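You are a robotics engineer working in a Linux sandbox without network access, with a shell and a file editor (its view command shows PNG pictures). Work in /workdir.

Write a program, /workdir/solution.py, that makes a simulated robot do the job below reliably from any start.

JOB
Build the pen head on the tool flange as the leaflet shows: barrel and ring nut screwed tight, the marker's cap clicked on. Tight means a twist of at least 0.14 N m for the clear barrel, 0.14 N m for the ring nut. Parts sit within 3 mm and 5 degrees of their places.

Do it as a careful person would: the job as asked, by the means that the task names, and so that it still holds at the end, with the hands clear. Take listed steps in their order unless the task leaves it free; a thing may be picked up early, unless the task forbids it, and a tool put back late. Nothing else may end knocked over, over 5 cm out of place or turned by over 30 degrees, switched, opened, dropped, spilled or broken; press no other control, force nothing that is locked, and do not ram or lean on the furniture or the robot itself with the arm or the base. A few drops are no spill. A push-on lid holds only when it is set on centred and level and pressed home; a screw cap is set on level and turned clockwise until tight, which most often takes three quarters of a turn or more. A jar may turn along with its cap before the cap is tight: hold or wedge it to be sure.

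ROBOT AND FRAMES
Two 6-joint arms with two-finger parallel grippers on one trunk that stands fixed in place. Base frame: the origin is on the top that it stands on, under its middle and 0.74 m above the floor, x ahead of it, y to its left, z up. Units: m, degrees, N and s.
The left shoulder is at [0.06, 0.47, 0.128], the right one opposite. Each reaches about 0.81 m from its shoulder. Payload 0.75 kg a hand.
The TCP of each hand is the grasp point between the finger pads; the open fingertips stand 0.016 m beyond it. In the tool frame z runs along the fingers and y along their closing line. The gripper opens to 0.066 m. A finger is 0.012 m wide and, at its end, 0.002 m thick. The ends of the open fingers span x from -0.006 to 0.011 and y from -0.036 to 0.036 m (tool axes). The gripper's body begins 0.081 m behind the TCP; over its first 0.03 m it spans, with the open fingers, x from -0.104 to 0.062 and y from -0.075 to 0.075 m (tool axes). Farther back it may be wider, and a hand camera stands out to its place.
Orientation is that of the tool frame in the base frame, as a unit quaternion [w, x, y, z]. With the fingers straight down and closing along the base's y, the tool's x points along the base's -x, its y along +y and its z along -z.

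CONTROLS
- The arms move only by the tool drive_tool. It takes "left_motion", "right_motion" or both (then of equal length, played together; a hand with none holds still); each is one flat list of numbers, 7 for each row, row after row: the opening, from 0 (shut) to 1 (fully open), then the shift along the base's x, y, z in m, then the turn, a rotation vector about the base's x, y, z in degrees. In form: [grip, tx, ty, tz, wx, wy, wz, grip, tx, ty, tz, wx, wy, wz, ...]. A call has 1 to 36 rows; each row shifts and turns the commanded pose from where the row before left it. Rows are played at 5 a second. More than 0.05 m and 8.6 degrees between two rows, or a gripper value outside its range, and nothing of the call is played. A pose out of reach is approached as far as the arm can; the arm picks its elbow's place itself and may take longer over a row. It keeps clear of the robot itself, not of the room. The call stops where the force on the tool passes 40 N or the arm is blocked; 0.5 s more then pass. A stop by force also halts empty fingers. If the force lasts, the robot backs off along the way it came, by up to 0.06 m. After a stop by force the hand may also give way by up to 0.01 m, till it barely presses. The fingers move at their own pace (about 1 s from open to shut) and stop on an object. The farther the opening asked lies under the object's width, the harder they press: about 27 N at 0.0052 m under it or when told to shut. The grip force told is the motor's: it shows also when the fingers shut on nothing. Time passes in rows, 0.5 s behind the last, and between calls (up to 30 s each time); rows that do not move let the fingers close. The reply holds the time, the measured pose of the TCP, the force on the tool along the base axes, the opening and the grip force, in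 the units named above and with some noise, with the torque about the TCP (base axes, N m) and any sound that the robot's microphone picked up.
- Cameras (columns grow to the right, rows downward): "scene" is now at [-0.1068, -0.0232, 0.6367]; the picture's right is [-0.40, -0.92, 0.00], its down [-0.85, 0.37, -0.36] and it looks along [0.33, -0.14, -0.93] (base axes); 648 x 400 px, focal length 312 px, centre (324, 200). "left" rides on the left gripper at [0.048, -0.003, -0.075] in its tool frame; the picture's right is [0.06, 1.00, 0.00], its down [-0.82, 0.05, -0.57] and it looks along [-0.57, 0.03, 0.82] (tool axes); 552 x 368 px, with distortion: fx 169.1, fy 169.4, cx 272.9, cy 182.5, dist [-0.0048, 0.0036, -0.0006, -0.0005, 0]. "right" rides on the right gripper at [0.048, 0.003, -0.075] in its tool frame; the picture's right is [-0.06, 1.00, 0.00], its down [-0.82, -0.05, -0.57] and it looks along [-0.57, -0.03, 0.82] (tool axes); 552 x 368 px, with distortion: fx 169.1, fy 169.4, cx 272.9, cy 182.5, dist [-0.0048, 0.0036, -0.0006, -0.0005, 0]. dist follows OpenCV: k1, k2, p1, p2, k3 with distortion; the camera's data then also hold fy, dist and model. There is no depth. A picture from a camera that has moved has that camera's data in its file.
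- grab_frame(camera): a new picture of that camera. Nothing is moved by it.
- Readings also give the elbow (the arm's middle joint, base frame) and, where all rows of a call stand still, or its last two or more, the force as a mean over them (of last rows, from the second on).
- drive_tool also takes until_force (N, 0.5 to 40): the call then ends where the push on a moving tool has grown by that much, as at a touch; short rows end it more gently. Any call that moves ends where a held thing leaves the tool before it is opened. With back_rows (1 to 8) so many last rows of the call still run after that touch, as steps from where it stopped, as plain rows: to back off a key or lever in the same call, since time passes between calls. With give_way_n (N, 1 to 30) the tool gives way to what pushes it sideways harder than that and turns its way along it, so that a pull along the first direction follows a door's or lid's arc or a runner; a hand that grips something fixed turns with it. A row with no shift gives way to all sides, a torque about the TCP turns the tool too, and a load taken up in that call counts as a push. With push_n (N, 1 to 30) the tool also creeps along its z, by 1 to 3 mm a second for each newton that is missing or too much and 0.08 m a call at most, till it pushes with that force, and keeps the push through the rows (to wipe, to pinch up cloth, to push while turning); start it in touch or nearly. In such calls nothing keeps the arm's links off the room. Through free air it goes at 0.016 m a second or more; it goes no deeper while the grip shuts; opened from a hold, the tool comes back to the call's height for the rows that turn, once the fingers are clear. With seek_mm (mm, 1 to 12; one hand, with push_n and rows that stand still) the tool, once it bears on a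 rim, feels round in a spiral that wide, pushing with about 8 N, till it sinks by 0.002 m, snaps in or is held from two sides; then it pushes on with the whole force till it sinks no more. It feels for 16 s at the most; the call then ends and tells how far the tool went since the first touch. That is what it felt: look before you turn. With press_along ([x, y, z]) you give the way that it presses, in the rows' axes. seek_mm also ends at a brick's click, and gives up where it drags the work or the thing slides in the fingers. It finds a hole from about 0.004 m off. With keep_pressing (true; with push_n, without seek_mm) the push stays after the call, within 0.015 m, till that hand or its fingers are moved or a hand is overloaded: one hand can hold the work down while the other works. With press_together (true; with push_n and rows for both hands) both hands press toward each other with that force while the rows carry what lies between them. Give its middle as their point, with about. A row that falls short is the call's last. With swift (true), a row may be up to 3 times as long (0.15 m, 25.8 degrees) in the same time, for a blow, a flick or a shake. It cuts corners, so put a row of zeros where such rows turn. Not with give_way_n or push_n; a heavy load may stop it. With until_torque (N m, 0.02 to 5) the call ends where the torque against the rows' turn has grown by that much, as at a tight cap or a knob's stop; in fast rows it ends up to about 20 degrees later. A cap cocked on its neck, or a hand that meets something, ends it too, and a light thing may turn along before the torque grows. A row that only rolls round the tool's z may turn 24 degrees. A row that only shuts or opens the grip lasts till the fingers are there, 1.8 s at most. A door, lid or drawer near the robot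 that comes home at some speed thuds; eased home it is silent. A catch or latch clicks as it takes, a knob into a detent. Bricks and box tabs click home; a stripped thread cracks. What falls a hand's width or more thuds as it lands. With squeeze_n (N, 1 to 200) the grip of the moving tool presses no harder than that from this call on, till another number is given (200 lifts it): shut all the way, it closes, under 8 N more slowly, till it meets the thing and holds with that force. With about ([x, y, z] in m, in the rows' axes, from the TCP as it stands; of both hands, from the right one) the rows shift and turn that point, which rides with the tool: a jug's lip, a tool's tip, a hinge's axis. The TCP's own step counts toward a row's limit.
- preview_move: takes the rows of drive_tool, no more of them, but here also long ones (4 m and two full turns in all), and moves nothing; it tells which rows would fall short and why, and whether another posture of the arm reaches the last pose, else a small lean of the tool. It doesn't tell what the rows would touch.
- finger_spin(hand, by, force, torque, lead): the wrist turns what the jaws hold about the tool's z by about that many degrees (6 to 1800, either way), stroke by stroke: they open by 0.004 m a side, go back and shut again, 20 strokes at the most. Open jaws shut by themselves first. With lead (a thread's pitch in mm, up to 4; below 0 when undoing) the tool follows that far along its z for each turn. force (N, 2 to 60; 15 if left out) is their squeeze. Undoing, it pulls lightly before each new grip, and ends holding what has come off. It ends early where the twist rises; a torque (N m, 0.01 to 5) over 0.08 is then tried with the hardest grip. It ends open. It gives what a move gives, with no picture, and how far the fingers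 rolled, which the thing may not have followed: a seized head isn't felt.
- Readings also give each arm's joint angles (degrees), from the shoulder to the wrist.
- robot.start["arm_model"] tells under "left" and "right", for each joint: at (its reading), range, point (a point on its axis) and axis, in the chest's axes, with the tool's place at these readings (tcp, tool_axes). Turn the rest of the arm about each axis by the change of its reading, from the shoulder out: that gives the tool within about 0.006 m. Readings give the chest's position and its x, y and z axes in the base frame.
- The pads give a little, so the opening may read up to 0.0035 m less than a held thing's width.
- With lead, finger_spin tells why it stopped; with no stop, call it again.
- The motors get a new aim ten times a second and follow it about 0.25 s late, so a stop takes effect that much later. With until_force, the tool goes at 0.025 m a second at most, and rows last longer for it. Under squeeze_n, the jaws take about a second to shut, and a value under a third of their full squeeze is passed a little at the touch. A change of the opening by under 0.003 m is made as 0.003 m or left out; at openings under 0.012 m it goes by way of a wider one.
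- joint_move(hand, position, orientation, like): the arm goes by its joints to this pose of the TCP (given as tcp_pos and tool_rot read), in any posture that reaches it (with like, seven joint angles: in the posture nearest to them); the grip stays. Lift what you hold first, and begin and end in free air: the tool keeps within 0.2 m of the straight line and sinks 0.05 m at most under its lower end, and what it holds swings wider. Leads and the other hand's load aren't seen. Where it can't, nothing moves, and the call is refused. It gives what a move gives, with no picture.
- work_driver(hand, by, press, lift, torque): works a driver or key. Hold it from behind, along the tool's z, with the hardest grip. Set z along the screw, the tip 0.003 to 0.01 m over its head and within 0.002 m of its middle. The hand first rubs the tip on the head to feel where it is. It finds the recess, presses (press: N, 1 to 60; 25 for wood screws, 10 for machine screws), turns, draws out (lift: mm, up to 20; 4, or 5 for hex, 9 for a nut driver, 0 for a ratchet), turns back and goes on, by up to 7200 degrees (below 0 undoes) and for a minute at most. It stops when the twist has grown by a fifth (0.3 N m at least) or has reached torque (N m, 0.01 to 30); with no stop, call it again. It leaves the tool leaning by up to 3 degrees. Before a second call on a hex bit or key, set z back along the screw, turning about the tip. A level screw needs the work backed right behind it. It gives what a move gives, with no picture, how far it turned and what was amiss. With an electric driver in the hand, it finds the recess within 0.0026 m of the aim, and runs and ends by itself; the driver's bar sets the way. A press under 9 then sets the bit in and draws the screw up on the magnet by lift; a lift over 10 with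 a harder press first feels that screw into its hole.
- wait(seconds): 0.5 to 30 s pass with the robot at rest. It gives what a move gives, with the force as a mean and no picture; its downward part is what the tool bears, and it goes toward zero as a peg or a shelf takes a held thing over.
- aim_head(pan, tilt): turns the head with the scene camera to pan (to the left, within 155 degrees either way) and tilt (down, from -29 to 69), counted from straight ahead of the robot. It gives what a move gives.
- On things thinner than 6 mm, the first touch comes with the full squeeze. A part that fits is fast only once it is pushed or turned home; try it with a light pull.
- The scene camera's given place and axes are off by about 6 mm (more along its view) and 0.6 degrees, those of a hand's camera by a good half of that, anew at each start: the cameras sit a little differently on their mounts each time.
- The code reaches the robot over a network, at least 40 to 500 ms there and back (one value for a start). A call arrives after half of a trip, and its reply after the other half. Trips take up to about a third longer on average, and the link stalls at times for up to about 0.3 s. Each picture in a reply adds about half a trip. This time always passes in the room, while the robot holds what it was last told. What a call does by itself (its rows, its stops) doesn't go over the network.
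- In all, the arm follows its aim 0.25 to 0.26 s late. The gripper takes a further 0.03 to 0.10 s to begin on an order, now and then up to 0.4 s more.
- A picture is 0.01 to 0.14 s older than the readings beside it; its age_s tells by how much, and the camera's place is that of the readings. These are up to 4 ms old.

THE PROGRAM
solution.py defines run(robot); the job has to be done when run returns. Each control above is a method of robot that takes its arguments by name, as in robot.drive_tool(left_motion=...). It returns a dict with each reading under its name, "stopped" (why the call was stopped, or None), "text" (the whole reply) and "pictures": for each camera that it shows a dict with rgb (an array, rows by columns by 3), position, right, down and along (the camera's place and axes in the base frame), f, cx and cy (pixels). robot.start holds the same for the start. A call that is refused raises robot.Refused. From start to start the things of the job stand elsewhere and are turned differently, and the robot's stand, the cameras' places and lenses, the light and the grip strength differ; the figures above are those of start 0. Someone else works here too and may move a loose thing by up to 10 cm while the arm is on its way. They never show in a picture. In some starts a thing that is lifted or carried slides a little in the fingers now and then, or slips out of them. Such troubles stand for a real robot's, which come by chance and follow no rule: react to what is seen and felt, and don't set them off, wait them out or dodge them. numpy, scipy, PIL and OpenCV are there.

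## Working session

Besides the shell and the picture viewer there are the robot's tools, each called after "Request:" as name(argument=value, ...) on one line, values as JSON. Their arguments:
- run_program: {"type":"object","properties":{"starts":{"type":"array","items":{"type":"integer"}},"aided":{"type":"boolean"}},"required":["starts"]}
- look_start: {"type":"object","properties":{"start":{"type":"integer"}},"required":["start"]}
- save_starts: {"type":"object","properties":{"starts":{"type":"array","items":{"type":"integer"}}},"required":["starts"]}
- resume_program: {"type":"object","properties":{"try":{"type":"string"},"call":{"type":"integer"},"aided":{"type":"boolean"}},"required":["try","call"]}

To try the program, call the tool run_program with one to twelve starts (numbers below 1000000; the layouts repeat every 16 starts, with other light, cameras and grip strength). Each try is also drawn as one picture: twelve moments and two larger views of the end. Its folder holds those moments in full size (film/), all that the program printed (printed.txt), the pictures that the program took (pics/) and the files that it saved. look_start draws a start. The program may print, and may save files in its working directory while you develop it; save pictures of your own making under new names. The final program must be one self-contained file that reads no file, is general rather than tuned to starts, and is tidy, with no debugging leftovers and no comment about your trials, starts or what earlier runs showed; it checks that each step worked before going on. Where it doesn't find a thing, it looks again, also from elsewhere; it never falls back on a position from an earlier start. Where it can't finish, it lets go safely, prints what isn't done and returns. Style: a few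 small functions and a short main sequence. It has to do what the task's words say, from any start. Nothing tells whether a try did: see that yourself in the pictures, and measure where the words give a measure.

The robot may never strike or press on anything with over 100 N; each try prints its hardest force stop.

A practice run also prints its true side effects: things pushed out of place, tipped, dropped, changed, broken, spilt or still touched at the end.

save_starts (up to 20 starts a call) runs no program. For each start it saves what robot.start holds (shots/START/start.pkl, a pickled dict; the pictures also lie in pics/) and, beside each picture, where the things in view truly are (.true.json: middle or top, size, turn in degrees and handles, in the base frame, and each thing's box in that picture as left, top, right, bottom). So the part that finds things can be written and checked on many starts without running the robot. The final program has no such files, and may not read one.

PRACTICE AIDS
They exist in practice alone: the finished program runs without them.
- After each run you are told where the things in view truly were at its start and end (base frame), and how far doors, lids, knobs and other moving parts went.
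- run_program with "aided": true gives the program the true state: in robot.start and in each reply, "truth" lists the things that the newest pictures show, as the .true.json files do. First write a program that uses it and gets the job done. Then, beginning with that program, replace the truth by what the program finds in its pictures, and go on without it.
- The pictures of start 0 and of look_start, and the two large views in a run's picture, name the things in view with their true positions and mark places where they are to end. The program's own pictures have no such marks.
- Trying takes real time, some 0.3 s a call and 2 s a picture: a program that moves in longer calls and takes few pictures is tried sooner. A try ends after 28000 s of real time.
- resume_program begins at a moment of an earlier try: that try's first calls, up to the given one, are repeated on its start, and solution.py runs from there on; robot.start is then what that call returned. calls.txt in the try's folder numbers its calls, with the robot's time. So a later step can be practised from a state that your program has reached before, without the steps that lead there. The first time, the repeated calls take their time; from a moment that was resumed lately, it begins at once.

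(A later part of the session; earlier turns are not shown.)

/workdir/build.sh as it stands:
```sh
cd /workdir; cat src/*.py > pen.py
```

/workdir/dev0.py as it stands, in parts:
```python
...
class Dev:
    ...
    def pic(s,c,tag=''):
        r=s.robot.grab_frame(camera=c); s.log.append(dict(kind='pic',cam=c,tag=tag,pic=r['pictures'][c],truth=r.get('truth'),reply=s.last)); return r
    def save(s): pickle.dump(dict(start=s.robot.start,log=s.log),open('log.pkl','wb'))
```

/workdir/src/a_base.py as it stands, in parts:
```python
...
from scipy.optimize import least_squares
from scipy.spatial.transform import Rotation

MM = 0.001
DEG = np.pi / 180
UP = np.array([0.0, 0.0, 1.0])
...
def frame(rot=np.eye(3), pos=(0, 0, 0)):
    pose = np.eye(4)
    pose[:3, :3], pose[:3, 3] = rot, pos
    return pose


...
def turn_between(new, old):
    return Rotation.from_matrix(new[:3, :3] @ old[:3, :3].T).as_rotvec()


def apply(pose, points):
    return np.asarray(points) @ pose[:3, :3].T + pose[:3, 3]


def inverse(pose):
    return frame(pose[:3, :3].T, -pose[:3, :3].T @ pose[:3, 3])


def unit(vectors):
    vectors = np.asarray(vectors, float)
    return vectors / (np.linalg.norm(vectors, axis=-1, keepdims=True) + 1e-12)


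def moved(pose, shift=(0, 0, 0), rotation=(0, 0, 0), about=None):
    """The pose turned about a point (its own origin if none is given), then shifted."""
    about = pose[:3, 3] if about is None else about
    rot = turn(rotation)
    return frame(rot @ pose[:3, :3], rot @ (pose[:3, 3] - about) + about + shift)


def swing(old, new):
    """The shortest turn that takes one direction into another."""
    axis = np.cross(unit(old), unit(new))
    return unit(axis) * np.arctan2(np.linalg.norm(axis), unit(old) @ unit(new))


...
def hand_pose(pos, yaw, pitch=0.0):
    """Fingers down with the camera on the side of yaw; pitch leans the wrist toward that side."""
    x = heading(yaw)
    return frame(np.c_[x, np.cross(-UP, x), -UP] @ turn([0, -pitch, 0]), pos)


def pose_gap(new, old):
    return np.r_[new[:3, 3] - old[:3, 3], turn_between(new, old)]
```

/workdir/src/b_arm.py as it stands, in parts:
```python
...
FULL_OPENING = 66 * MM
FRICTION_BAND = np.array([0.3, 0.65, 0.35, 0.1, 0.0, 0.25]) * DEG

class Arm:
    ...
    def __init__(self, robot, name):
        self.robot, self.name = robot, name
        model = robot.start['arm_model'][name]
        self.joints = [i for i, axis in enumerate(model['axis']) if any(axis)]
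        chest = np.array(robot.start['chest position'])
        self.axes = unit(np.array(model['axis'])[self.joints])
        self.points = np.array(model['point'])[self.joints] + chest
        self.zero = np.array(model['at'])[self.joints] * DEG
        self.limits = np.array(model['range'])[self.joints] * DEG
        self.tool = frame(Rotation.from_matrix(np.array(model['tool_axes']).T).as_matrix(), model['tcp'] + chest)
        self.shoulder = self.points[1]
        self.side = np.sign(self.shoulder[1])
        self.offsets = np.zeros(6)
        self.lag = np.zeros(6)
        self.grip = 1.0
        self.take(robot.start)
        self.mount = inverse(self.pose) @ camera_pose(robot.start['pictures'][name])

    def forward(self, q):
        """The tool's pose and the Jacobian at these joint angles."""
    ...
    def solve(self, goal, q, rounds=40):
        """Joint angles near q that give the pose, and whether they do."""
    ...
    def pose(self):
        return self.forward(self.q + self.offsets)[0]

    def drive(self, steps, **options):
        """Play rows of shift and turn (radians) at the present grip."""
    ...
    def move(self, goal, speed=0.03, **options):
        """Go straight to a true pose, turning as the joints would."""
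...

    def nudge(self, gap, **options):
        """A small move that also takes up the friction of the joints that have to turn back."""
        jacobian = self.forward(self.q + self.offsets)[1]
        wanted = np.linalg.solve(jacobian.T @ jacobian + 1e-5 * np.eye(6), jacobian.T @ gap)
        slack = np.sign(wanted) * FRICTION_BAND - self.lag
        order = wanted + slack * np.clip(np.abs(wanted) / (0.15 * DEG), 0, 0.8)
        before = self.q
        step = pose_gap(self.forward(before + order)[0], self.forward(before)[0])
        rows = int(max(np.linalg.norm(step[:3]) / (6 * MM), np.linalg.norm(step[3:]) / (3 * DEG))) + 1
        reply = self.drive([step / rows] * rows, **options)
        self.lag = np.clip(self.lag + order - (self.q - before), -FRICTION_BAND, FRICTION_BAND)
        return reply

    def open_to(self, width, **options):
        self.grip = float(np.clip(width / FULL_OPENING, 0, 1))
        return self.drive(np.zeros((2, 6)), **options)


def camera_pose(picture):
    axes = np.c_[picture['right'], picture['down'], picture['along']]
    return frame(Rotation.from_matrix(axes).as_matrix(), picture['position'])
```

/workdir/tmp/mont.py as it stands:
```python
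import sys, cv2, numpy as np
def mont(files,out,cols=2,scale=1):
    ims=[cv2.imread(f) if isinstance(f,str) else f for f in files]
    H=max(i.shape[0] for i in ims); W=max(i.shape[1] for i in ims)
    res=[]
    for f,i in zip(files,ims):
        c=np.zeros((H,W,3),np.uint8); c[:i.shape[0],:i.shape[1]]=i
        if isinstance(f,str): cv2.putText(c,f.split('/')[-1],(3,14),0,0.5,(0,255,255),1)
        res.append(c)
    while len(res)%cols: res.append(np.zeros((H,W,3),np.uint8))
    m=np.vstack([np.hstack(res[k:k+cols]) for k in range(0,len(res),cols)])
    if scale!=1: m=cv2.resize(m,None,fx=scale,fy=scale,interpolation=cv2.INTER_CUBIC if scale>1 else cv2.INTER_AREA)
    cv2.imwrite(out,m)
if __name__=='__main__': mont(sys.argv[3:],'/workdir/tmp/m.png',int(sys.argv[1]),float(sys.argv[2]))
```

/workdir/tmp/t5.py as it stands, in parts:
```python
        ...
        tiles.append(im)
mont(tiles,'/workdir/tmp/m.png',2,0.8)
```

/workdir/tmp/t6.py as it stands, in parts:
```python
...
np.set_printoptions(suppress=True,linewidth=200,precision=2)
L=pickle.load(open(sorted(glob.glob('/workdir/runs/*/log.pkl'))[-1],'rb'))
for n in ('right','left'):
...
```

```bash
cd /workdir
python3 - <<'E'
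import re
s=open('/workdir/src/b_arm.py').read()
a=s.index('    def nudge('); b=s.index('    def open_to(')
s=s[:a]+'''    def nudge(self, gap, **options):
        """A small move that also takes up the friction of joints that turn back. The wrist, which moves in
        jerks, is left alone while the hand's direction is good enough."""
        jacobian = self.forward(self.q + self.offsets)[1]
        if np.linalg.norm(gap[3:]) < 0.8 * DEG and np.linalg.norm(gap[:3]) < 3 * MM:
            wanted = np.r_[np.linalg.solve(jacobian[:3, :3], gap[:3]), 0, 0, 0]
        else:
            wanted = np.linalg.solve(jacobian.T @ jacobian + 1e-5 * np.eye(6), jacobian.T @ gap)
        slack = np.sign(wanted) * FRICTION_BAND - self.lag
        order = wanted + 0.6 * slack * np.minimum(np.abs(wanted) / (0.2 * DEG), 1)
        before = self.q
        step = pose_gap(self.forward(before + order)[0], self.forward(before)[0])
        rows = int(max(np.linalg.norm(step[:3]) / (6 * MM), np.linalg.norm(step[3:]) / (3 * DEG))) + 1
        reply = self.drive([step / rows] * rows, **options)
        self.lag = np.clip(self.lag + order - (self.q - before), -FRICTION_BAND, FRICTION_BAND)
        return reply

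    def settle(self, goal, within=1 * MM, tries=10):
        """Nudge until the hand is at a true pose; height counts half."""
        for _ in range(tries):
            gap = pose_gap(goal, self.pose)
            if np.linalg.norm(gap[:3] * [1, 1, 0.5]) < within and np.linalg.norm(gap[3:]) < DEG:
                return True
            self.nudge(gap)
        return False

'''+s[b:]
s=s.replace("[0.3, 0.65, 0.35, 0.1, 0.0, 0.25]","[0.3, 0.65, 0.35, 0, 0, 0]")
s=s.replace('''def camera_pose(picture):''','''def camera_pose(picture):''')
s=s.replace('''    def open_to(''','''    def look(self):
        picture = self.robot.grab_frame(camera=self.name)['pictures'][self.name]
        return View(picture, self.pose @ self.mount, self)

    def open_to(''')
open('/workdir/src/b_arm.py','w').write(s)
s=open('/workdir/src/a_base.py').read()
s=s.replace("from scipy.spatial.transform","from scipy.spatial import ConvexHull\nfrom scipy.spatial.transform")
open('/workdir/src/a_base.py','w').write(s)
E
cat > src/c_shapes.py <<'E'


# ---------------------------------------------------------------- shapes

# For each material, the mix of red, green and blue in which it stands out from its surroundings.
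CONTRAST = {
    'blue': (-1.0, 0.0, 0.0), 'metal': (1.0, 0.0, 0.0), 'brass': (1.0, 0.0, -1.0), 'orange': (0.8, -0.8, 0.0),
    'white': (0.6, 0.0, 0.4), 'black': (-0.3, -0.4, -0.3), 'purple': (0.5, -1.0, 0.5), 'teal': (-1.0, 1.0, 0.0),
    'hole': (-0.6, -0.2, -0.2),
}


class Solid:
    """A convex piece of a thing, from its corners in mm. Without a material it only hides what is behind it."""

    def __init__(self, corners, material=None):
        self.corners, self.material = np.array(corners, float) * MM, material
        self.faces = np.unique(ConvexHull(self.corners).equations.round(8), axis=0)


def lathe(material, *rings, at=(0, 0), sides=32):
    """A round solid from (radius, height) pairs."""
    around = np.arange(sides) * 2 * np.pi / sides
    return Solid([(at[0] + r * np.cos(a), at[1] + r * np.sin(a), z) for r, z in rings for a in around], material)


def rod(material, radius, low, high, **where):
    return lathe(material, (radius, low), (radius, high), **where)


def block(material, xs, ys, zs):
    return Solid(list(itertools.product(xs, ys, zs)), material)


FLANGE = [block('blue', (-45, 45), (-50, 50), (0, 11)), rod(None, 31, 11, 20.5), rod('metal', 31.1, 20.5, 20.7, sides=48),
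          *[rod('metal', 4.1, 13.8, 14, at=at, sides=16) for at in itertools.product((-36, 36), (-41, 41))],
          rod('brass', 9.9, 20.7, 33), rod(None, 6, 33, 52)]


def finger(side, width):
    y = width / MM / 2
    return [Solid([(x, side * (y + t), z) for xs, ts, z in (((-4, 10), (-0.5, 4), 17), ((-14, 16), (-0.5, 42), -45))
                   for x in xs for t in ts])]
E
cat > src/d_vision.py <<'E'


# ---------------------------------------------------------------- seeing

TABLE_COLOUR = np.array([132.0, 148.0, 130.0])


class Body:
    """Something with a pose, and with how sure that pose is: mm along and degrees about its own axes."""

    def __init__(self, solids, pose, shift=0.0, tilt=0.0):
        self.solids = solids
        self.believe(pose, shift, tilt)

    def believe(self, pose, shift=0.0, tilt=0.0):
        self.pose = self.prior = pose
        self.doubt = np.r_[np.broadcast_to(shift, 3) * MM, np.broadcast_to(tilt, 3) * DEG] + 1e-6
        return self

    @property
    def place(self):
        return self.pose[:3, 3]

    @property
    def axis(self):
        return self.pose[:3, 2]

    def at(self, height):
        return self.place + self.axis * height


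class View(Body):
    """A picture, balanced on the table's green, and its camera."""

    def __init__(self, picture, pose, arm=None):
        super().__init__([], pose)
        self.arm = arm
        self.focal = np.array([picture['f'], picture.get('fy', picture['f'])])
        self.centre = np.array([picture['cx'], picture['cy']])
        self.lens = np.array(picture.get('dist', np.zeros(5)), float)
        rgb = picture['rgb'].astype(np.float32)
        self.image = cv2.GaussianBlur(rgb * (TABLE_COLOUR / table_colour(rgb)).astype(np.float32), (0, 0), 0.7)
        self.fingers = [] if arm is None else [Body(finger(side, arm.width), arm.pose) for side in (1, -1)]

    def project(self, points):
        local = (points - self.place) @ self.pose[:3, :3]
        x, y = np.moveaxis(local[..., :2] / np.maximum(local[..., 2:], 5 * MM), -1, 0)
        k1, k2, p1, p2, _ = self.lens
        r2 = np.minimum(x * x + y * y, 5)
        radial = 1 + k1 * r2 + k2 * r2 * r2
        bent = [x * radial + 2 * p1 * x * y + p2 * (r2 + 2 * x * x), y * radial + p1 * (r2 + 2 * y * y) + 2 * p2 * x * y]
        return np.stack(bent, -1) * self.focal + self.centre

    def rays(self, pixels):
        flat = ((np.asarray(pixels, float) - self.centre) / self.focal).reshape(-1, 1, 2)
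        flat = cv2.undistortPoints(flat, np.eye(3), self.lens)[:, 0]
        return (np.c_[flat, np.ones(len(flat))] @ self.pose[:3, :3].T).reshape(*np.shape(pixels)[:-1], 3)

    def on_level(self, pixels, height):
        rays = self.rays(pixels)
        return self.place + rays * (height - self.place[2]) / rays[..., 2:]

    def flow(self, points):
        """Pixels moved per metre that each point moves, as 2 by 3 matrices."""
        return np.stack([self.project(points + d) - self.project(points) for d in np.eye(3) * 1e-5], -1) / 1e-5

    def inside(self, pixels, margin=3):
        return np.all((pixels > margin) & (pixels < np.array(self.image.shape[1::-1]) - 1 - margin), axis=-1)


def table_colour(rgb):
    small = cv2.resize(rgb, None, fx=0.25, fy=0.25, interpolation=cv2.INTER_AREA).reshape(-1, 3) + 1
    red, green, blue = np.log(small).T
    usable = (small[:, 1] > 60) & (small[:, 1] < 250) & (np.abs(red - blue) < 0.35)
    greenness = np.where(usable, green - (red + blue) / 2, -1)
    return np.median(small[greenness >= np.percentile(greenness, 95)], axis=0)


def sample(image, pixels):
    pixels = pixels.astype(np.float32)
    return cv2.remap(image, pixels[..., 0], pixels[..., 1], cv2.INTER_LINEAR, borderMode=cv2.BORDER_REPLICATE)


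def first_hit(view, pixels, bodies):
    """For each pixel, the solid that is seen there, or None."""
    rays = view.rays(pixels)
    nearest, seen = np.full(len(rays), np.inf), np.full(len(rays), None)
    for body in bodies:
        eye, local = apply(inverse(body.pose), view.place), rays @ body.pose[:3, :3]
        for solid in body.solids:
            corners = view.project(apply(body.pose, solid.corners))
            near = np.flatnonzero(np.all((pixels > corners.min(0) - 2) & (pixels < corners.max(0) + 2), axis=1))
            slope = local[near] @ solid.faces[:, :3].T + 1e-12
            reach = -(solid.faces[:, :3] @ eye + solid.faces[:, 3]) / slope
            enter, leave = np.where(slope < 0, reach, 0).max(1), np.where(slope > 0, reach, np.inf).min(1)
            hit = (enter < leave) & (enter < nearest[near])
            nearest[near[hit]], seen[near[hit]] = enter[hit], solid
    return seen


class Outline:
    """Points on the visible borders of a body's solids in one view, with their outward normals in the picture."""

    def __init__(self, view, body, scene, spacing=2.0):
        self.view, self.body = view, body
        points, normals, owners = [], [], []
        for solid in body.solids:
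            if solid.material is None:
                continue
            pixels = view.project(apply(body.pose, solid.corners))
            ring = cv2.convexHull(pixels.astype(np.float32), returnPoints=False)[:, 0]
            ring = np.r_[ring, ring[0]]
            sides = np.diff(pixels[ring], axis=0)
            marks = np.r_[0, np.cumsum(np.linalg.norm(sides, axis=1))]
            stops = np.linspace(0, marks[-1], int(np.clip(marks[-1] / spacing, 8, 160)), endpoint=False) + 0.1
            points.append(np.transpose([np.interp(stops, marks, c) for c in solid.corners[ring].T]))
            normals.append(unit(sides[np.clip(np.searchsorted(marks, stops) - 1, 0, len(sides) - 1)]) @ [[0, -1], [1, 0]])
            owners += [solid] * len(stops)
        points, normals = np.vstack(points), np.vstack(normals)
        pixels = view.project(apply(body.pose, points))
        inner, outer = np.split(first_hit(view, np.r_[pixels - 0.5 * normals, pixels + 2 * normals], scene + view.fingers), 2)
        keep = view.inside(pixels) & [a is s and (b is None or b.material != s.material)
                                      for s, a, b in zip(owners, inner, outer)]
        self.points, self.normals = points[keep], normals[keep]
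        self.mix = np.array([CONTRAST[s.material] for s in owners], np.float32)[keep]

    @property
    def world(self):
        return apply(self.body.pose, self.points)

    def shades(self, pixels):
        """How much each point's material stands out at these pixels (one row of pixels a point)."""
        return np.einsum('nkc,nc->nk', sample(self.view.image, pixels), self.mix)

    def find_edges(self, reach):
        """Look along the normals for the nearest strong fall of contrast."""
        pixels = self.view.project(self.world)
        steps = np.arange(-reach - 1, reach + 1.1, 0.25)
        shades = self.shades(pixels[:, None] + self.normals[:, None] * steps[:, None])
        fall, steps = shades[:, :-4] - shades[:, 4:], steps[2:-2]
        best = np.argmax(fall * np.exp(-0.5 * (steps / reach) ** 2), axis=1)
        strength = fall[np.arange(len(best)), best]
        weights = np.maximum(fall - 0.6 * strength[:, None], 0) * (np.abs(steps - steps[best, None]) < 1.6) + 1e-9
        self.edges = pixels + self.normals * ((weights @ steps) / weights.sum(1))[:, None]
        self.trust = np.clip((strength - 2) / 6, 0, 1)

    def misses(self):
        return np.sum((self.view.project(self.world) - self.edges) * self.normals, axis=1)

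    def response(self, shifts):
        """The summed edge strength for each of many shifts of the body."""
        pixels = self.view.project(self.world)[:, None] + np.einsum('nij,kj->nki', self.view.flow(self.world), shifts)
        across = 1.5 * self.normals[:, None]
        return np.clip((self.shades(pixels - across) - self.shades(pixels + across)) / 25, -0.5, 1).sum(0)


def outlines(views, bodies, scene):
    found = [Outline(view, body, scene) for view in views for body in bodies]
    return [outline for outline in found if len(outline.points)]


def slide(views, body, scene, spans, step):
    """Shift a body to where its outline meets the strongest edges; spans and step in mm, along the base's axes."""
    grid = np.array(list(itertools.product(*[np.arange(-(s // step), s // step + 1) * step for s in spans]))) * MM
    seen = outlines(views, [body], scene)
    if seen:
        body.pose = moved(body.pose, grid[np.argmax(sum(outline.response(grid) for outline in seen))])


def fit(views, bodies, others=(), reaches=(4, 3, 2, 1.5, 1.5)):
    """Adjust cameras and bodies, each within its doubt, until outlines lie on edges. Each body gets its support:
    the share of its outline that does."""
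    movers = [*views, *bodies]
    slot = {mover: slice(6 * i, 6 * i + 6) for i, mover in enumerate(movers)}
    for reach in reaches:
        seen = outlines(views, bodies, [*bodies, *others])
        for outline in seen:
            outline.find_edges(reach)
        for _ in range(3):
            normal, pull = np.zeros((6 * len(movers),) * 2), np.zeros(6 * len(movers))
            for mover in movers:
                own = np.kron(np.eye(2), mover.prior[:3, :3].T) / mover.doubt[:, None]
                normal[slot[mover], slot[mover]] = own.T @ own
                pull[slot[mover]] = own.T @ own @ pose_gap(mover.prior, mover.pose)
            for outline in seen:
                world, misses = outline.world, outline.misses()
                slope = np.einsum('ni,nij->nj', outline.normals, outline.view.flow(world))
                rows = np.zeros((len(world), len(pull)))
                for mover, sign in ((outline.body, 1), (outline.view, -1)):
                    rows[:, slot[mover]] = sign * np.c_[slope, np.cross(world - mover.place, slope)]
                weights = 2 * outline.trust / (1 + (4 * misses / reach) ** 2)
                normal += rows.T @ (rows * weights[:, None])
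                pull -= rows.T @ (weights * misses)
            change = np.linalg.solve(normal, pull)
            for mover in movers:
                mover.pose = moved(mover.pose, *np.split(change[slot[mover]], 2))
    for body in bodies:
        hits = [outline.trust * (np.abs(outline.misses()) < 0.8) for outline in seen if outline.body is body]
        body.support = np.concatenate(hits).mean() if sum(map(len, hits)) >= 8 else 0.0
    return seen
E
cat > src/e_calib.py <<'E'


# ---------------------------------------------------------------- calibration

def find_flange(view):
    """The flange, from a view of the whole table."""
    flange = Body(FLANGE, frame(pos=(0.14, 0, 0)))
    slide([view], flange, [flange], (100, 160, 0), 3)
    flange.believe(flange.pose, (10, 10, 0), (0, 0, 10))
    fit([view], [flange])
    return flange


def sight_flange(view, flange, span):
    """The true pose of a hand's camera, from the flange in its picture."""
    guess = Body(FLANGE, flange.pose)
    slide([view], guess, [guess], (span, span, 0), 2)
    view.believe(moved(view.pose, rotation=swing(guess.place - view.place, flange.place - view.place)), 20, 8)
    fit([view], [flange.believe(flange.pose)], reaches=(7, 6, 4, 3, 2, 1.5, 1.5))
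    return flange.support > 0.6


def adjust_arms(sightings, flange, first_mounts):
    """Joint offsets, camera mounts and the flange's place that explain where the cameras were seen to be."""
    arms, rough = list(first_mounts), flange.pose

    def use(x):
        for arm, own in zip(arms, x[3:].reshape(-1, 12)):
            arm.offsets, arm.mount = own[:6], moved(first_mounts[arm], own[6:9], own[9:])
        flange.believe(moved(rough, (x[0], x[1], 0), x[2] * UP))

    def errors(x):
        use(x)
        gaps = [pose_gap(arm.forward(q + arm.offsets)[0] @ arm.mount @ seen, flange.pose) for arm, q, seen in sightings]
        return np.r_[np.ravel(gaps / np.r_[[0.4 * MM] * 3, 0.3 * DEG, 0.3 * DEG, 0.15 * DEG]), x / doubt]

    of_arm = np.r_[[0.5 * DEG] * 3, [2.5 * DEG] * 3, [3.5 * MM] * 3, [0.4 * DEG] * 3]
    doubt = np.r_[8 * MM, 8 * MM, 2 * DEG, np.tile(of_arm, len(arms))]
    use(least_squares(errors, np.zeros(len(doubt)), x_scale=doubt, loss='soft_l1', f_scale=2).x)


# Sideways offset from the flange, height, yaw and pitch of the calibration views.
SIGHTS = [(0.08, 0.20, 90, 0), (0.0, 0.17, 135, 0), (0.0, 0.14, 180, 0), (0.03, 0.12, 90, 0),
          (0.12, 0.17, 90, 30), (0.17, 0.19, 90, 5)]


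def calibrate(arms, flange):
    sightings, first_mounts = [], {arm: arm.mount for arm in arms}
    for arm in arms:
        for aside, height, yaw, pitch in SIGHTS:
            arm.move(hand_pose(flange.place + [0, arm.side * aside, height], arm.side * yaw * DEG, pitch * DEG))
            view = arm.look()
            if sight_flange(view, flange, 12 if arm.offsets.any() else 50):
                sightings.append((arm, arm.q, inverse(view.pose) @ flange.pose))
                adjust_arms(sightings, flange, first_mounts)
        arm.move(hand_pose(flange.place + [0, arm.side * 0.17, 0.25], arm.side * 90 * DEG))
        park(arm)
    return sightings


def park(arm):
    arm.move(hand_pose([0.17, arm.side * 0.33, 0.28], arm.side * 140 * DEG))
E
sh build.sh
cat > dbg.py <<'E'
import sys; sys.path[:0]=['/workdir','/workdir/tmp']
import pen, pickle, numpy as np, cv2, glob
from pen import *
from mont import mont
np.set_printoptions(suppress=True,linewidth=200,precision=2)
def last(pat='*'): return sorted(glob.glob('/workdir/runs/'+pat))[-1]
def draw(v,pts=(),box=None,size=450,text=''):
    pts=[p for p in pts if len(p)]
    if box is None:
        allp=np.vstack(pts); lo,hi=allp.min(0),allp.max(0); c=(lo+hi)/2; h=(hi-lo).max()/2*1.15+6
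    else: c=np.array(box[:2]); h=box[2]
    s=size/(2*h); M=np.array([[s,0,size/2-c[0]*s],[0,s,size/2-c[1]*s]])
    im=cv2.warpAffine(np.ascontiguousarray(np.clip(v.image,0,255).astype(np.uint8)[:,:,::-1]),M,(size,size),flags=cv2.INTER_CUBIC)
    cols=[(0,0,255),(0,255,0),(255,255,0),(255,0,255),(0,255,255),(255,0,0)]
    for k,p in enumerate(pts):
        for q in (p-c)*s+size/2:
            if np.all(np.abs(q)<1e4): cv2.circle(im,(int(q[0]*8),int(q[1]*8)),8,cols[k%len(cols)],-1,cv2.LINE_AA,3)
    cv2.putText(im,text,(3,14),0,0.45,(0,255,255),1)
    return im
def show(v,bodies,others=(),**k):
    return draw(v,[v.project(o.world) for o in outlines([v],bodies,[*bodies,*others])],**k)
class Rec:
    """records every picture with the state of the arms"""
    def __init__(s,robot): s.robot=robot; s.start=robot.start; s.Refused=robot.Refused; s.pics=[]; s.calls=[]; s.truth=robot.start.get('truth'); s.arms=[]; s.tag=''
    def __getattr__(s,n):
        f=getattr(s.robot,n)
        def g(**k):
            r=f(**k); s.calls.append((n,{a:b for a,b in k.items()},{a:b for a,b in r.items() if a not in('pictures',)},s.tag))
            if r.get('truth'): s.truth=r['truth']
            if n=='grab_frame': s.pics.append(dict(call=len(s.calls),cam=k['camera'],pic=r['pictures'][k['camera']],truth=r.get('truth'),tag=s.tag,arms={a.name:dict(pose=a.pose,mount=a.mount,width=a.width,q=a.q) for a in s.arms}))
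            return r
        return g
    def save(s,**extra): pickle.dump(dict(pics=s.pics,calls=s.calls,start=s.start,**extra),open('log.pkl','wb'))
class FakeArm:
    def __init__(s,d): s.__dict__.update(d)
def view_of(p):
    if p['cam']=='scene': return View(p['pic'],camera_pose(p['pic']))
    a=FakeArm(p['arms'][p['cam']]); return View(p['pic'],a.pose@a.mount,a)
def truth_of(t,name):
    t=t['things'] if isinstance(t,dict) else t
    for x in t or []:
        if name in x['name']: return x
E
cat > tmp/t7.py <<'E'
import sys; sys.path[:0]=['/workdir']
from dbg import *
import time
for i in range(16):
    s=pickle.load(open(f'/workdir/shots/{i}/start.pkl','rb')); p=s['pictures']['scene']; v=View(p,camera_pose(p)); t=time.time()
    f=find_flange(v); print(i,f.place*1000,np.degrees(turn_between(f.pose,np.eye(4))),round(f.support,2),round(time.time()-t,2))
E
python3 tmp/t7.py
```

```text
0 [110.52 -20.34  -0.  ] [0.   0.   0.25] 0.98 0.3
1 [110.05  28.37   0.  ] [ 0.   -0.    0.15] 0.97 0.21
2 [116.65 -19.68  -0.  ] [ 0.    0.   -0.47] 0.97 0.21
3 [127.68 -31.57  -0.  ] [0.   0.   0.37] 0.96 0.21
4 [113.09 -28.05  -0.  ] [0.   0.   0.54] 0.97 0.24
5 [119.15 -31.23   0.  ] [-0.   -0.    0.03] 0.96 0.29
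6 [109.47  21.77   0.  ] [ 0. -0.  0.] 0.66 0.22
7 [117.06 -30.77  -0.  ] [ 0.    0.   -0.45] 0.98 0.23
8 [127.25  14.05   0.  ] [ 0.   -0.   -0.56] 0.99 0.21
9 [120.27 -23.04   0.  ] [-0.  -0.   0.3] 0.98 0.22
10 [120.69 -24.13  -0.  ] [0.   0.   0.51] 0.96 0.21
11 [125.67 -33.34  -0.  ] [-0.    0.    0.87] 0.99 0.23
12 [119.25 -25.04   0.  ] [-0. -0.  0.] 0.99 0.22
13 [116.61 -26.67   0.  ] [-0.   -0.    0.65] 0.96 0.22
14 [115.68  20.78  -0.  ] [-0.    0.    0.14] 0.97 0.22
15 [125.75 -32.36  -0.  ] [ 0.    0.   -0.08] 0.97 0.21
```

```bash
cd /workdir; cat > solution.py <<'E'
import sys; sys.path.insert(0,'/workdir')
from dbg import *
def run(robot):
    robot=Rec(robot); f=open('out.txt','w')
    try: go(robot,f)
    finally: robot.save()
def go(robot,f):
    arms=robot.arms=[Arm(robot,n) for n in ('left','right')]; L,R=arms
    T=robot.start['truth']
    for a in arms:
        a.move(moved(a.pose,[-0.03,0,max(0,0.28-a.pose[2,3])])); park(a)
    p=robot.grab_frame(camera='scene')['pictures']['scene']; fl=find_flange(View(p,camera_pose(p)))
    robot.tag='cal'; S=calibrate(arms,fl); print(len(S),fl.place*1000,file=f)
    for a in arms: print(np.degrees(a.offsets),a.mount[:3,3]*1000,file=f)
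    for a in arms:
        a.move(hand_pose([0.16,a.side*0.3,0.16],a.side*90*DEG,-15*DEG))
        for w in (0.04,0.02,0.0,0.066):
            a.open_to(w); robot.tag='fing'; a.look()
    R.move(hand_pose([0.16,-0.3,0.22],-90*DEG))
    L.move(hand_pose([0.14,0.12,0.2],90*DEG,50*DEG))
    for yaw in (-90,-135,-180):
        R.move(hand_pose([0.14,-0.03,0.16],yaw*DEG)); robot.tag='hand'; L.look()
    R.move(hand_pose([0.14,-0.03,0.22],-90*DEG))
    for a in arms: park(a)
    for name,z,w,yaw in (('spring',0.026,0.035,90),('plunger',0.026,0.04,90),('ink',0.11,0.03,0),('bush',0.022,0.045,-90),('nut',0.022,0.06,-90),('cap',0.08,0.03,0),('barrel',0.022,0.05,None)):
        t=truth_of(T,name); c=np.array(t['centre']); a,o=(L,R) if c[1]>0 else (R,L); s=a.side
        if yaw is None: yaw=t['yaw']+180
        if yaw==0: yaw=-90
        robot.tag=name+' hover'
        g=hand_pose([c[0],c[1],z],yaw*DEG); g=moved(g,-g[:3,0]*0.002)
        a.open_to(w); a.move(moved(g,[0,0,0.24-z])); a.move(moved(g,[0,0,0.05])); a.look(); a.settle(moved(g,[0,0,0.03])); a.look(); a.move(g,0.01); a.settle(g); robot.tag=name+' down'; a.look()
        r=a.open_to(0,squeeze_n=15); a.drive(np.zeros((3,6))); robot.tag=name+' shut'; a.look(); print(name,a.width,a.reply[a.name+'_gripper_force'],file=f)
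        a.move(moved(g,[0,0,0.05]),0.008); a.move(moved(g,[0,0,0.24-z])); robot.tag=name+' up'; a.look()
        P=np.array([0.14,s*0.02,0.24])
        a.move(hand_pose(P,s*90*DEG)); robot.tag=name+' show'
        o.move(hand_pose(P+[0,-s*0.12,0.0],-s*90*DEG,45*DEG))
        o.move(hand_pose(P+[0,-s*0.065,-0.03],-s*90*DEG,45*DEG)); o.look(); 
        if name in('ink','barrel'): o.move(hand_pose(P+[0,-s*0.07,-0.09],-s*90*DEG,45*DEG)); o.look()
        o.move(hand_pose(P+[0,-s*0.12,0.0],-s*90*DEG,45*DEG))
        a.move(hand_pose(P,s*90*DEG,50*DEG))
        d=0.14 if name=='ink' else 0.09 if name in('cap','barrel') else 0.06
        o.move(hand_pose(P+[0,-s*d,-0.06],-s*90*DEG,45*DEG)); o.look(); a.look()
        o.move(hand_pose(P+[0,-s*0.17,0.0],-s*90*DEG,20*DEG)); a.move(hand_pose(P,s*90*DEG)); park(o)
        a.move(moved(g,[0,0,0.24-z])); a.settle(moved(g,[0,0,0.05]),0.0006); a.move(moved(g,[0,0,0.002]),0.008); a.open_to(w,squeeze_n=200); a.move(moved(g,[0,0,0.24-z])); park(a)
E
```

```text
(no output)
```

Request:
run_program(starts=[12], aided=true)

```text
start 12: the program ran to its end; ended at 538 s after 373 calls; force stops 2, the hardest at 45 N; side effects: none; picture: runs/008_start12/film.png
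truly, at the start (base frame, m): long spring middle [0.103, 0.12, 0.012], turned 70.0 degrees; brass plunger middle [-0.037, 0.196, 0.012], turned -159.0 degrees; purple ink marker middle [0.147, -0.2, 0.068], turned -90.0 degrees; guide bush middle [0.066, -0.181, 0.008], turned -101.0 degrees; clear barrel middle [0.074, 0.207, 0.017], turned 46.0 degrees; ring nut middle [0.022, -0.096, 0.01], turned 87.0 degrees; purple marker cap middle [0.148, -0.26, 0.057], turned -90.0 degrees; leaflet middle [0.339, -0.045, 0.133], turned -91.0 degrees
truly, at the end (base frame, m): long spring middle [0.102, 0.116, 0.012], turned 68.0 degrees; brass plunger middle [-0.037, 0.195, 0.012], turned -161.0 degrees; purple ink marker middle [0.149, -0.188, 0.098], turned -91.0 degrees; guide bush middle [0.06, -0.178, 0.008], turned -105.0 degrees; clear barrel middle [0.068, 0.212, 0.017], turned 132.0 degrees; ring nut middle [0.022, -0.096, 0.01], turned 87.0 degrees; purple marker cap middle [0.135, -0.235, 0.041], turned 37.0 degrees; leaflet middle [0.339, -0.045, 0.133], turned -91.0 degrees
truly, parts that move: light switch rocker turns from -7 (shut) to 7 (open) degrees: 7 at the start, 7 to 7 on the way, 7 at the end
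```

```bash
cd /workdir; cat $(ls -d runs/* | tail -1)/out.txt
```

```text
12 [122.42 -29.28   0.  ]
[-0.36  0.04  0.89 -1.4   0.44 -0.26] [ 52.1   -3.64 -75.13]
[ 0.53  0.8  -0.32 -1.75 -1.34  0.96] [ 44.14   3.43 -75.41]
spring 0.0162 13.5
plunger 0.02 13.7
ink 0.0122 12.5
bush 0.0276 13.2
nut 0.0 7.9
cap 0.017 13.4
barrel 0.0284 13.3
```

```bash
cd /workdir; cat > tmp/t8.py <<'E'
import sys; sys.path[:0]=['/workdir']
from dbg import *
D=pickle.load(open(last('008*')+'/log.pkl','rb'))
for i,c in enumerate(D['calls']):
    if c[2]['stopped']: print(i,c[3],c[2]['stopped'])
ims=[]
for i,p in enumerate(D['pics']):
    if p['tag'].split()[-1:] in (['show'],['hand']):
        v=view_of(p); im=np.clip(v.image,0,255).astype(np.uint8)[::-1,::-1,::-1].copy(); cv2.putText(im,f"{i} {p['tag']}",(3,14),0,0.5,(0,0,255),1); ims.append(im[:,70:480])
mont(ims,'/workdir/tmp/m.png',5,0.85)
E
python3 tmp/t8.py
```

```text
174 ink show stopped in row 3 (left hand): the force on the tool passed its limit at 44 N (the readings are from after the stop) (hand on the other arm); the commanded pose is now the measured one
352 barrel show stopped in row 3 (right hand): the force on the tool passed its limit at 45 N (the readings are from after the stop) (hand on the other arm); the commanded pose is now the measured one
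```

View /workdir/tmp/m.png

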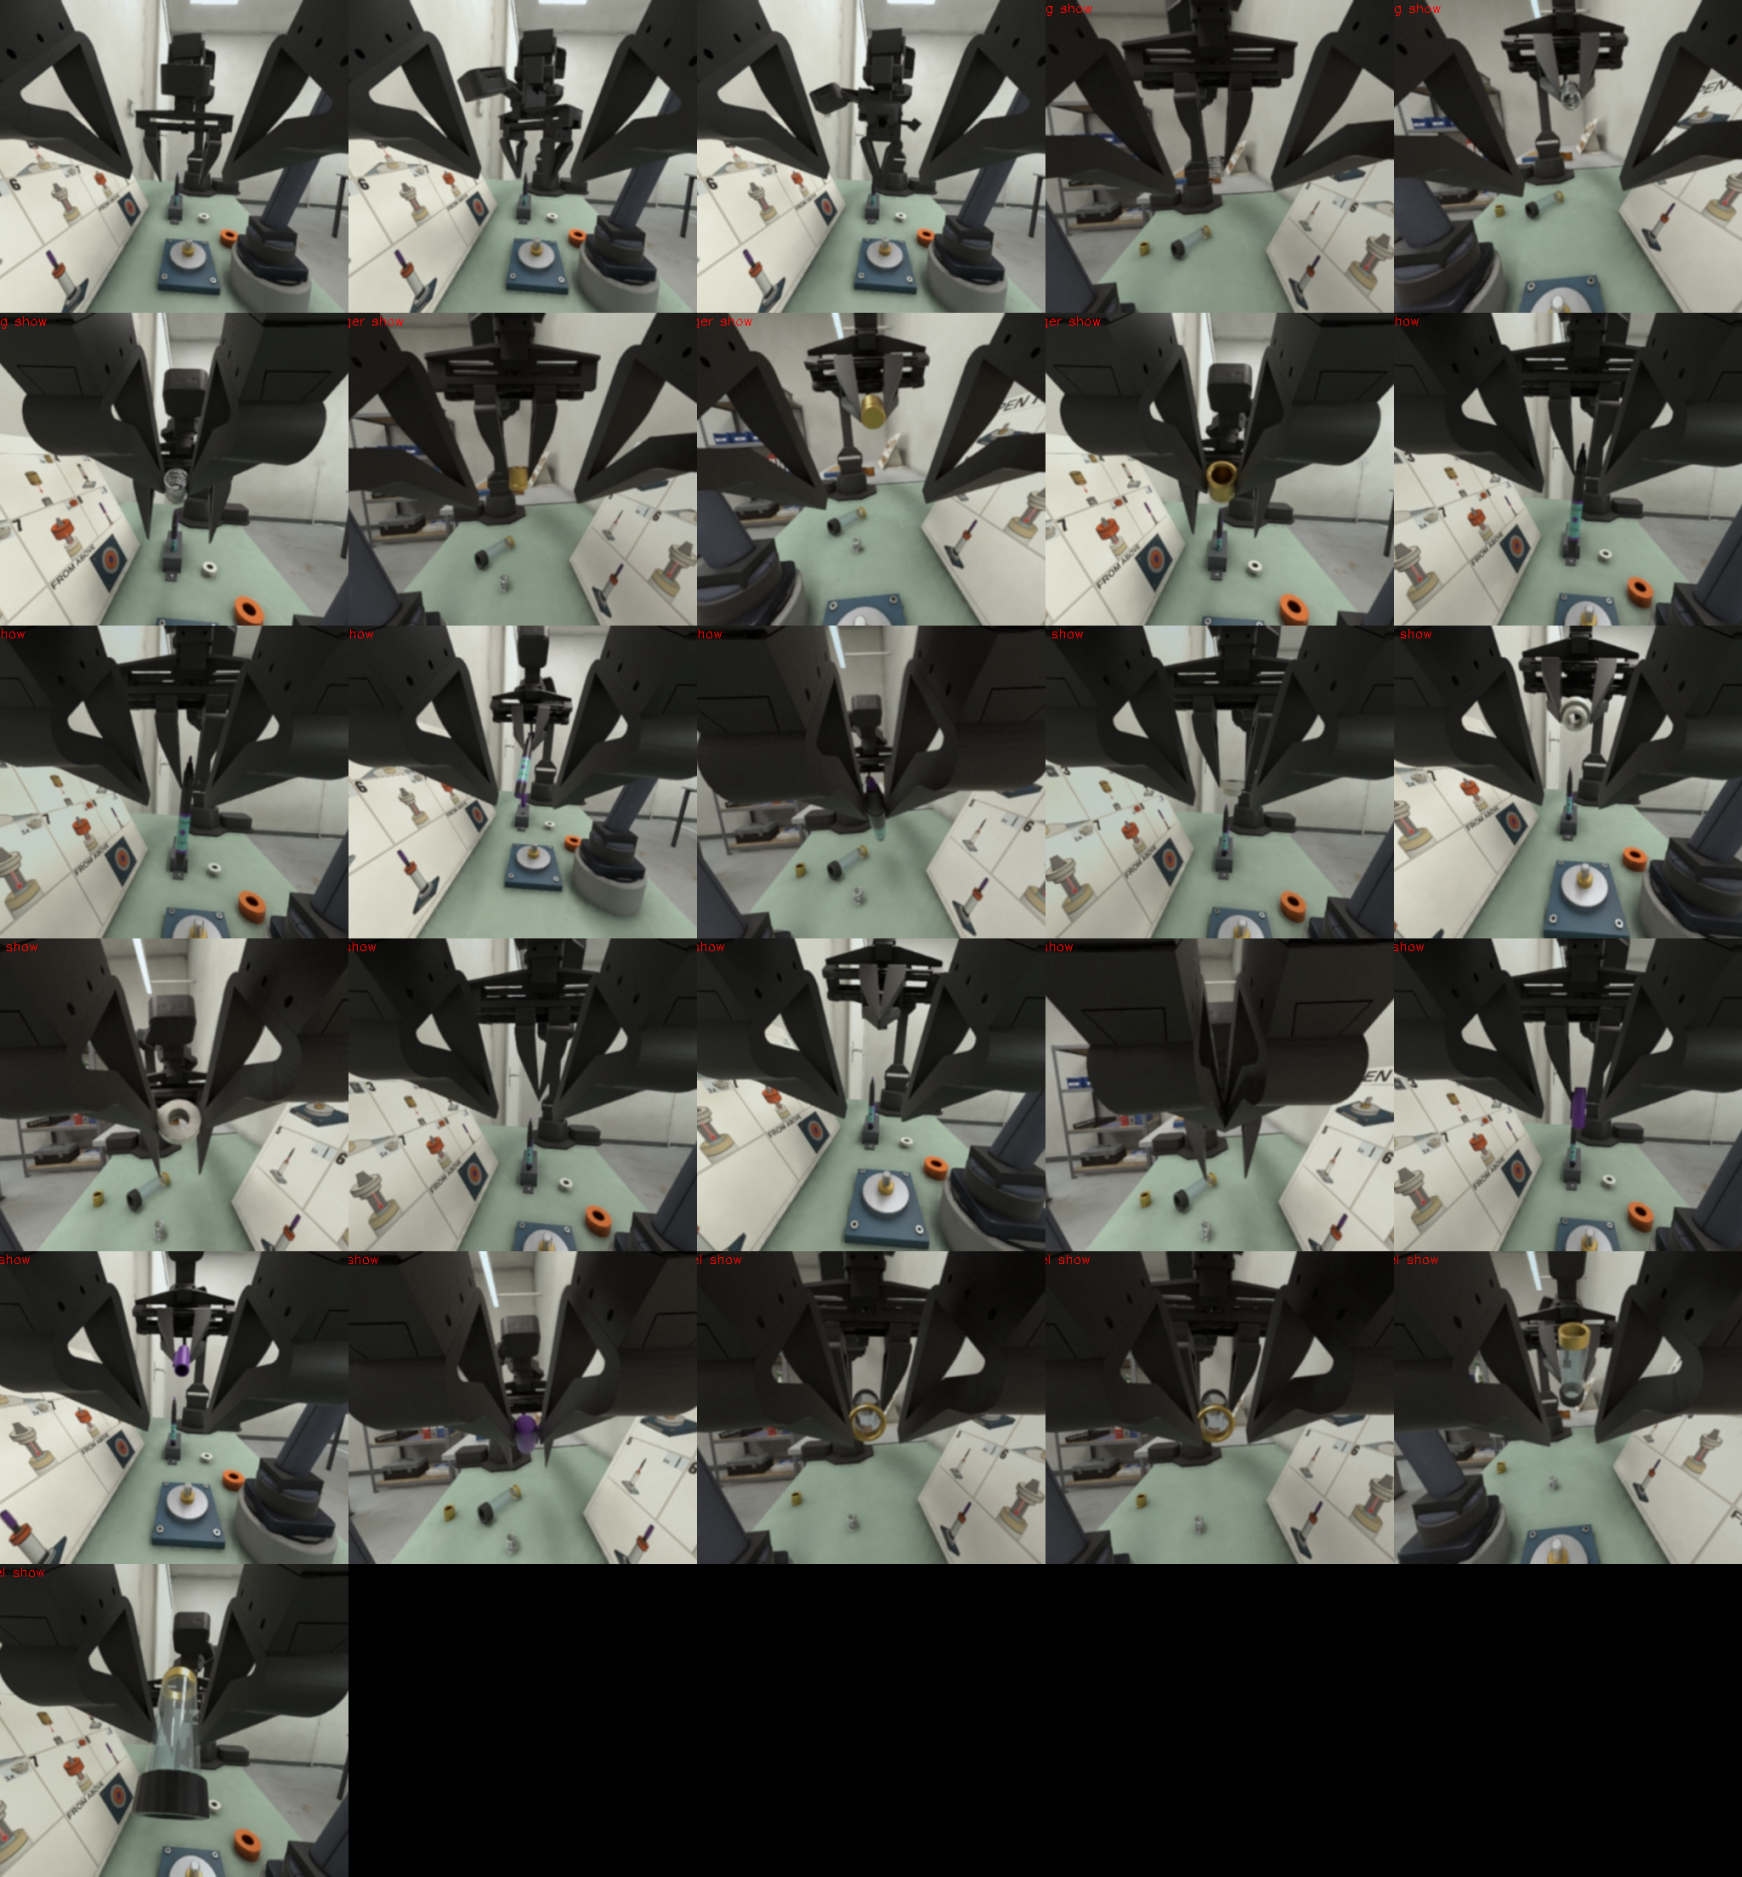

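```bash
cd /workdir; cat > tmp/t8.py <<'E'
import sys; sys.path[:0]=['/workdir']
from dbg import *
D=pickle.load(open(last('008*')+'/log.pkl','rb'))
P=D['pics']; idx=[i for i,p in enumerate(P) if p['tag'].split()[-1:] in (['show'],['hand'])]
def z(k,x,y,h):
    # montage coords
    v=view_of(P[idx[k]]); X=(x-(k%5)*348.5)/.85+70; Y=(y-(k//5)*312.8)/.85
    im=draw(v,box=(551-X,367-Y,h),size=360); return im[::-1,::-1].copy()
ims=[z(2,860,110,90),z(1,520,110,90),z(0,180,110,90),z(4,1570,95,22),z(5,175,485,25),z(7,872,410,25),z(9,1578,505,65),z(11,525,770,45),z(13,1232,785,25),z(14,1575,715,25),z(15,178,1120,35),z(19,1578,1110,35),z(20,182,1360,25),z(22,866,1420,35),z(24,1573,1365,55),z(25,175,1745,95)]
for p in P:
    if p['tag'] in('nut down','nut shut'): ims.append(draw(view_of(p),box=(276,184,150),size=360)); print(p['arms']['right']['pose'][:3,3])
for p in P:
    if p['tag'] in('ink hover','cap hover'): l=p
    if p['tag'] in('ink down','cap down'): ims.append(draw(view_of(l),box=(276,134,90),size=360))
mont(ims,'/workdir/tmp/m.png',5)
for c in D['calls']:
    if c[3] in('nut hover',) and c[0]=='drive_tool': print(c[2]['right_tcp_pos'],c[2]['text'][:150] if not c[2]['text'].startswith('clock') else '')
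E
python3 tmp/t8.py
```

```text
[ 0.02 -0.1   0.06]
[ 0.02 -0.1   0.06]
[0.161, -0.3326, 0.2885] 
[0.023, -0.1029, 0.2401] 
[0.0213, -0.099, 0.0821] 
[0.0205, -0.1003, 0.061] 
[0.0205, -0.1003, 0.0609] 
[0.0205, -0.1004, 0.0608] 
[0.0206, -0.1005, 0.0606] 
[0.0206, -0.1006, 0.0605] 
[0.0206, -0.1006, 0.0607] 
[0.0206, -0.1006, 0.0606] 
[0.0206, -0.1007, 0.0605] 
[0.0207, -0.1008, 0.0604] 
[0.0207, -0.1008, 0.0604] 
[0.0207, -0.1009, 0.0603] 
[0.0207, -0.1009, 0.0602] 
[0.0207, -0.1009, 0.0598] 
[0.0208, -0.1009, 0.0597] 
[0.0208, -0.101, 0.0597] 
[0.0208, -0.101, 0.0596] 
[0.0208, -0.101, 0.0596] 
[0.0208, -0.101, 0.0595] 
[0.0208, -0.1011, 0.0594] 
[0.0208, -0.1011, 0.0594] 
[0.0208, -0.1011, 0.0593] 
```

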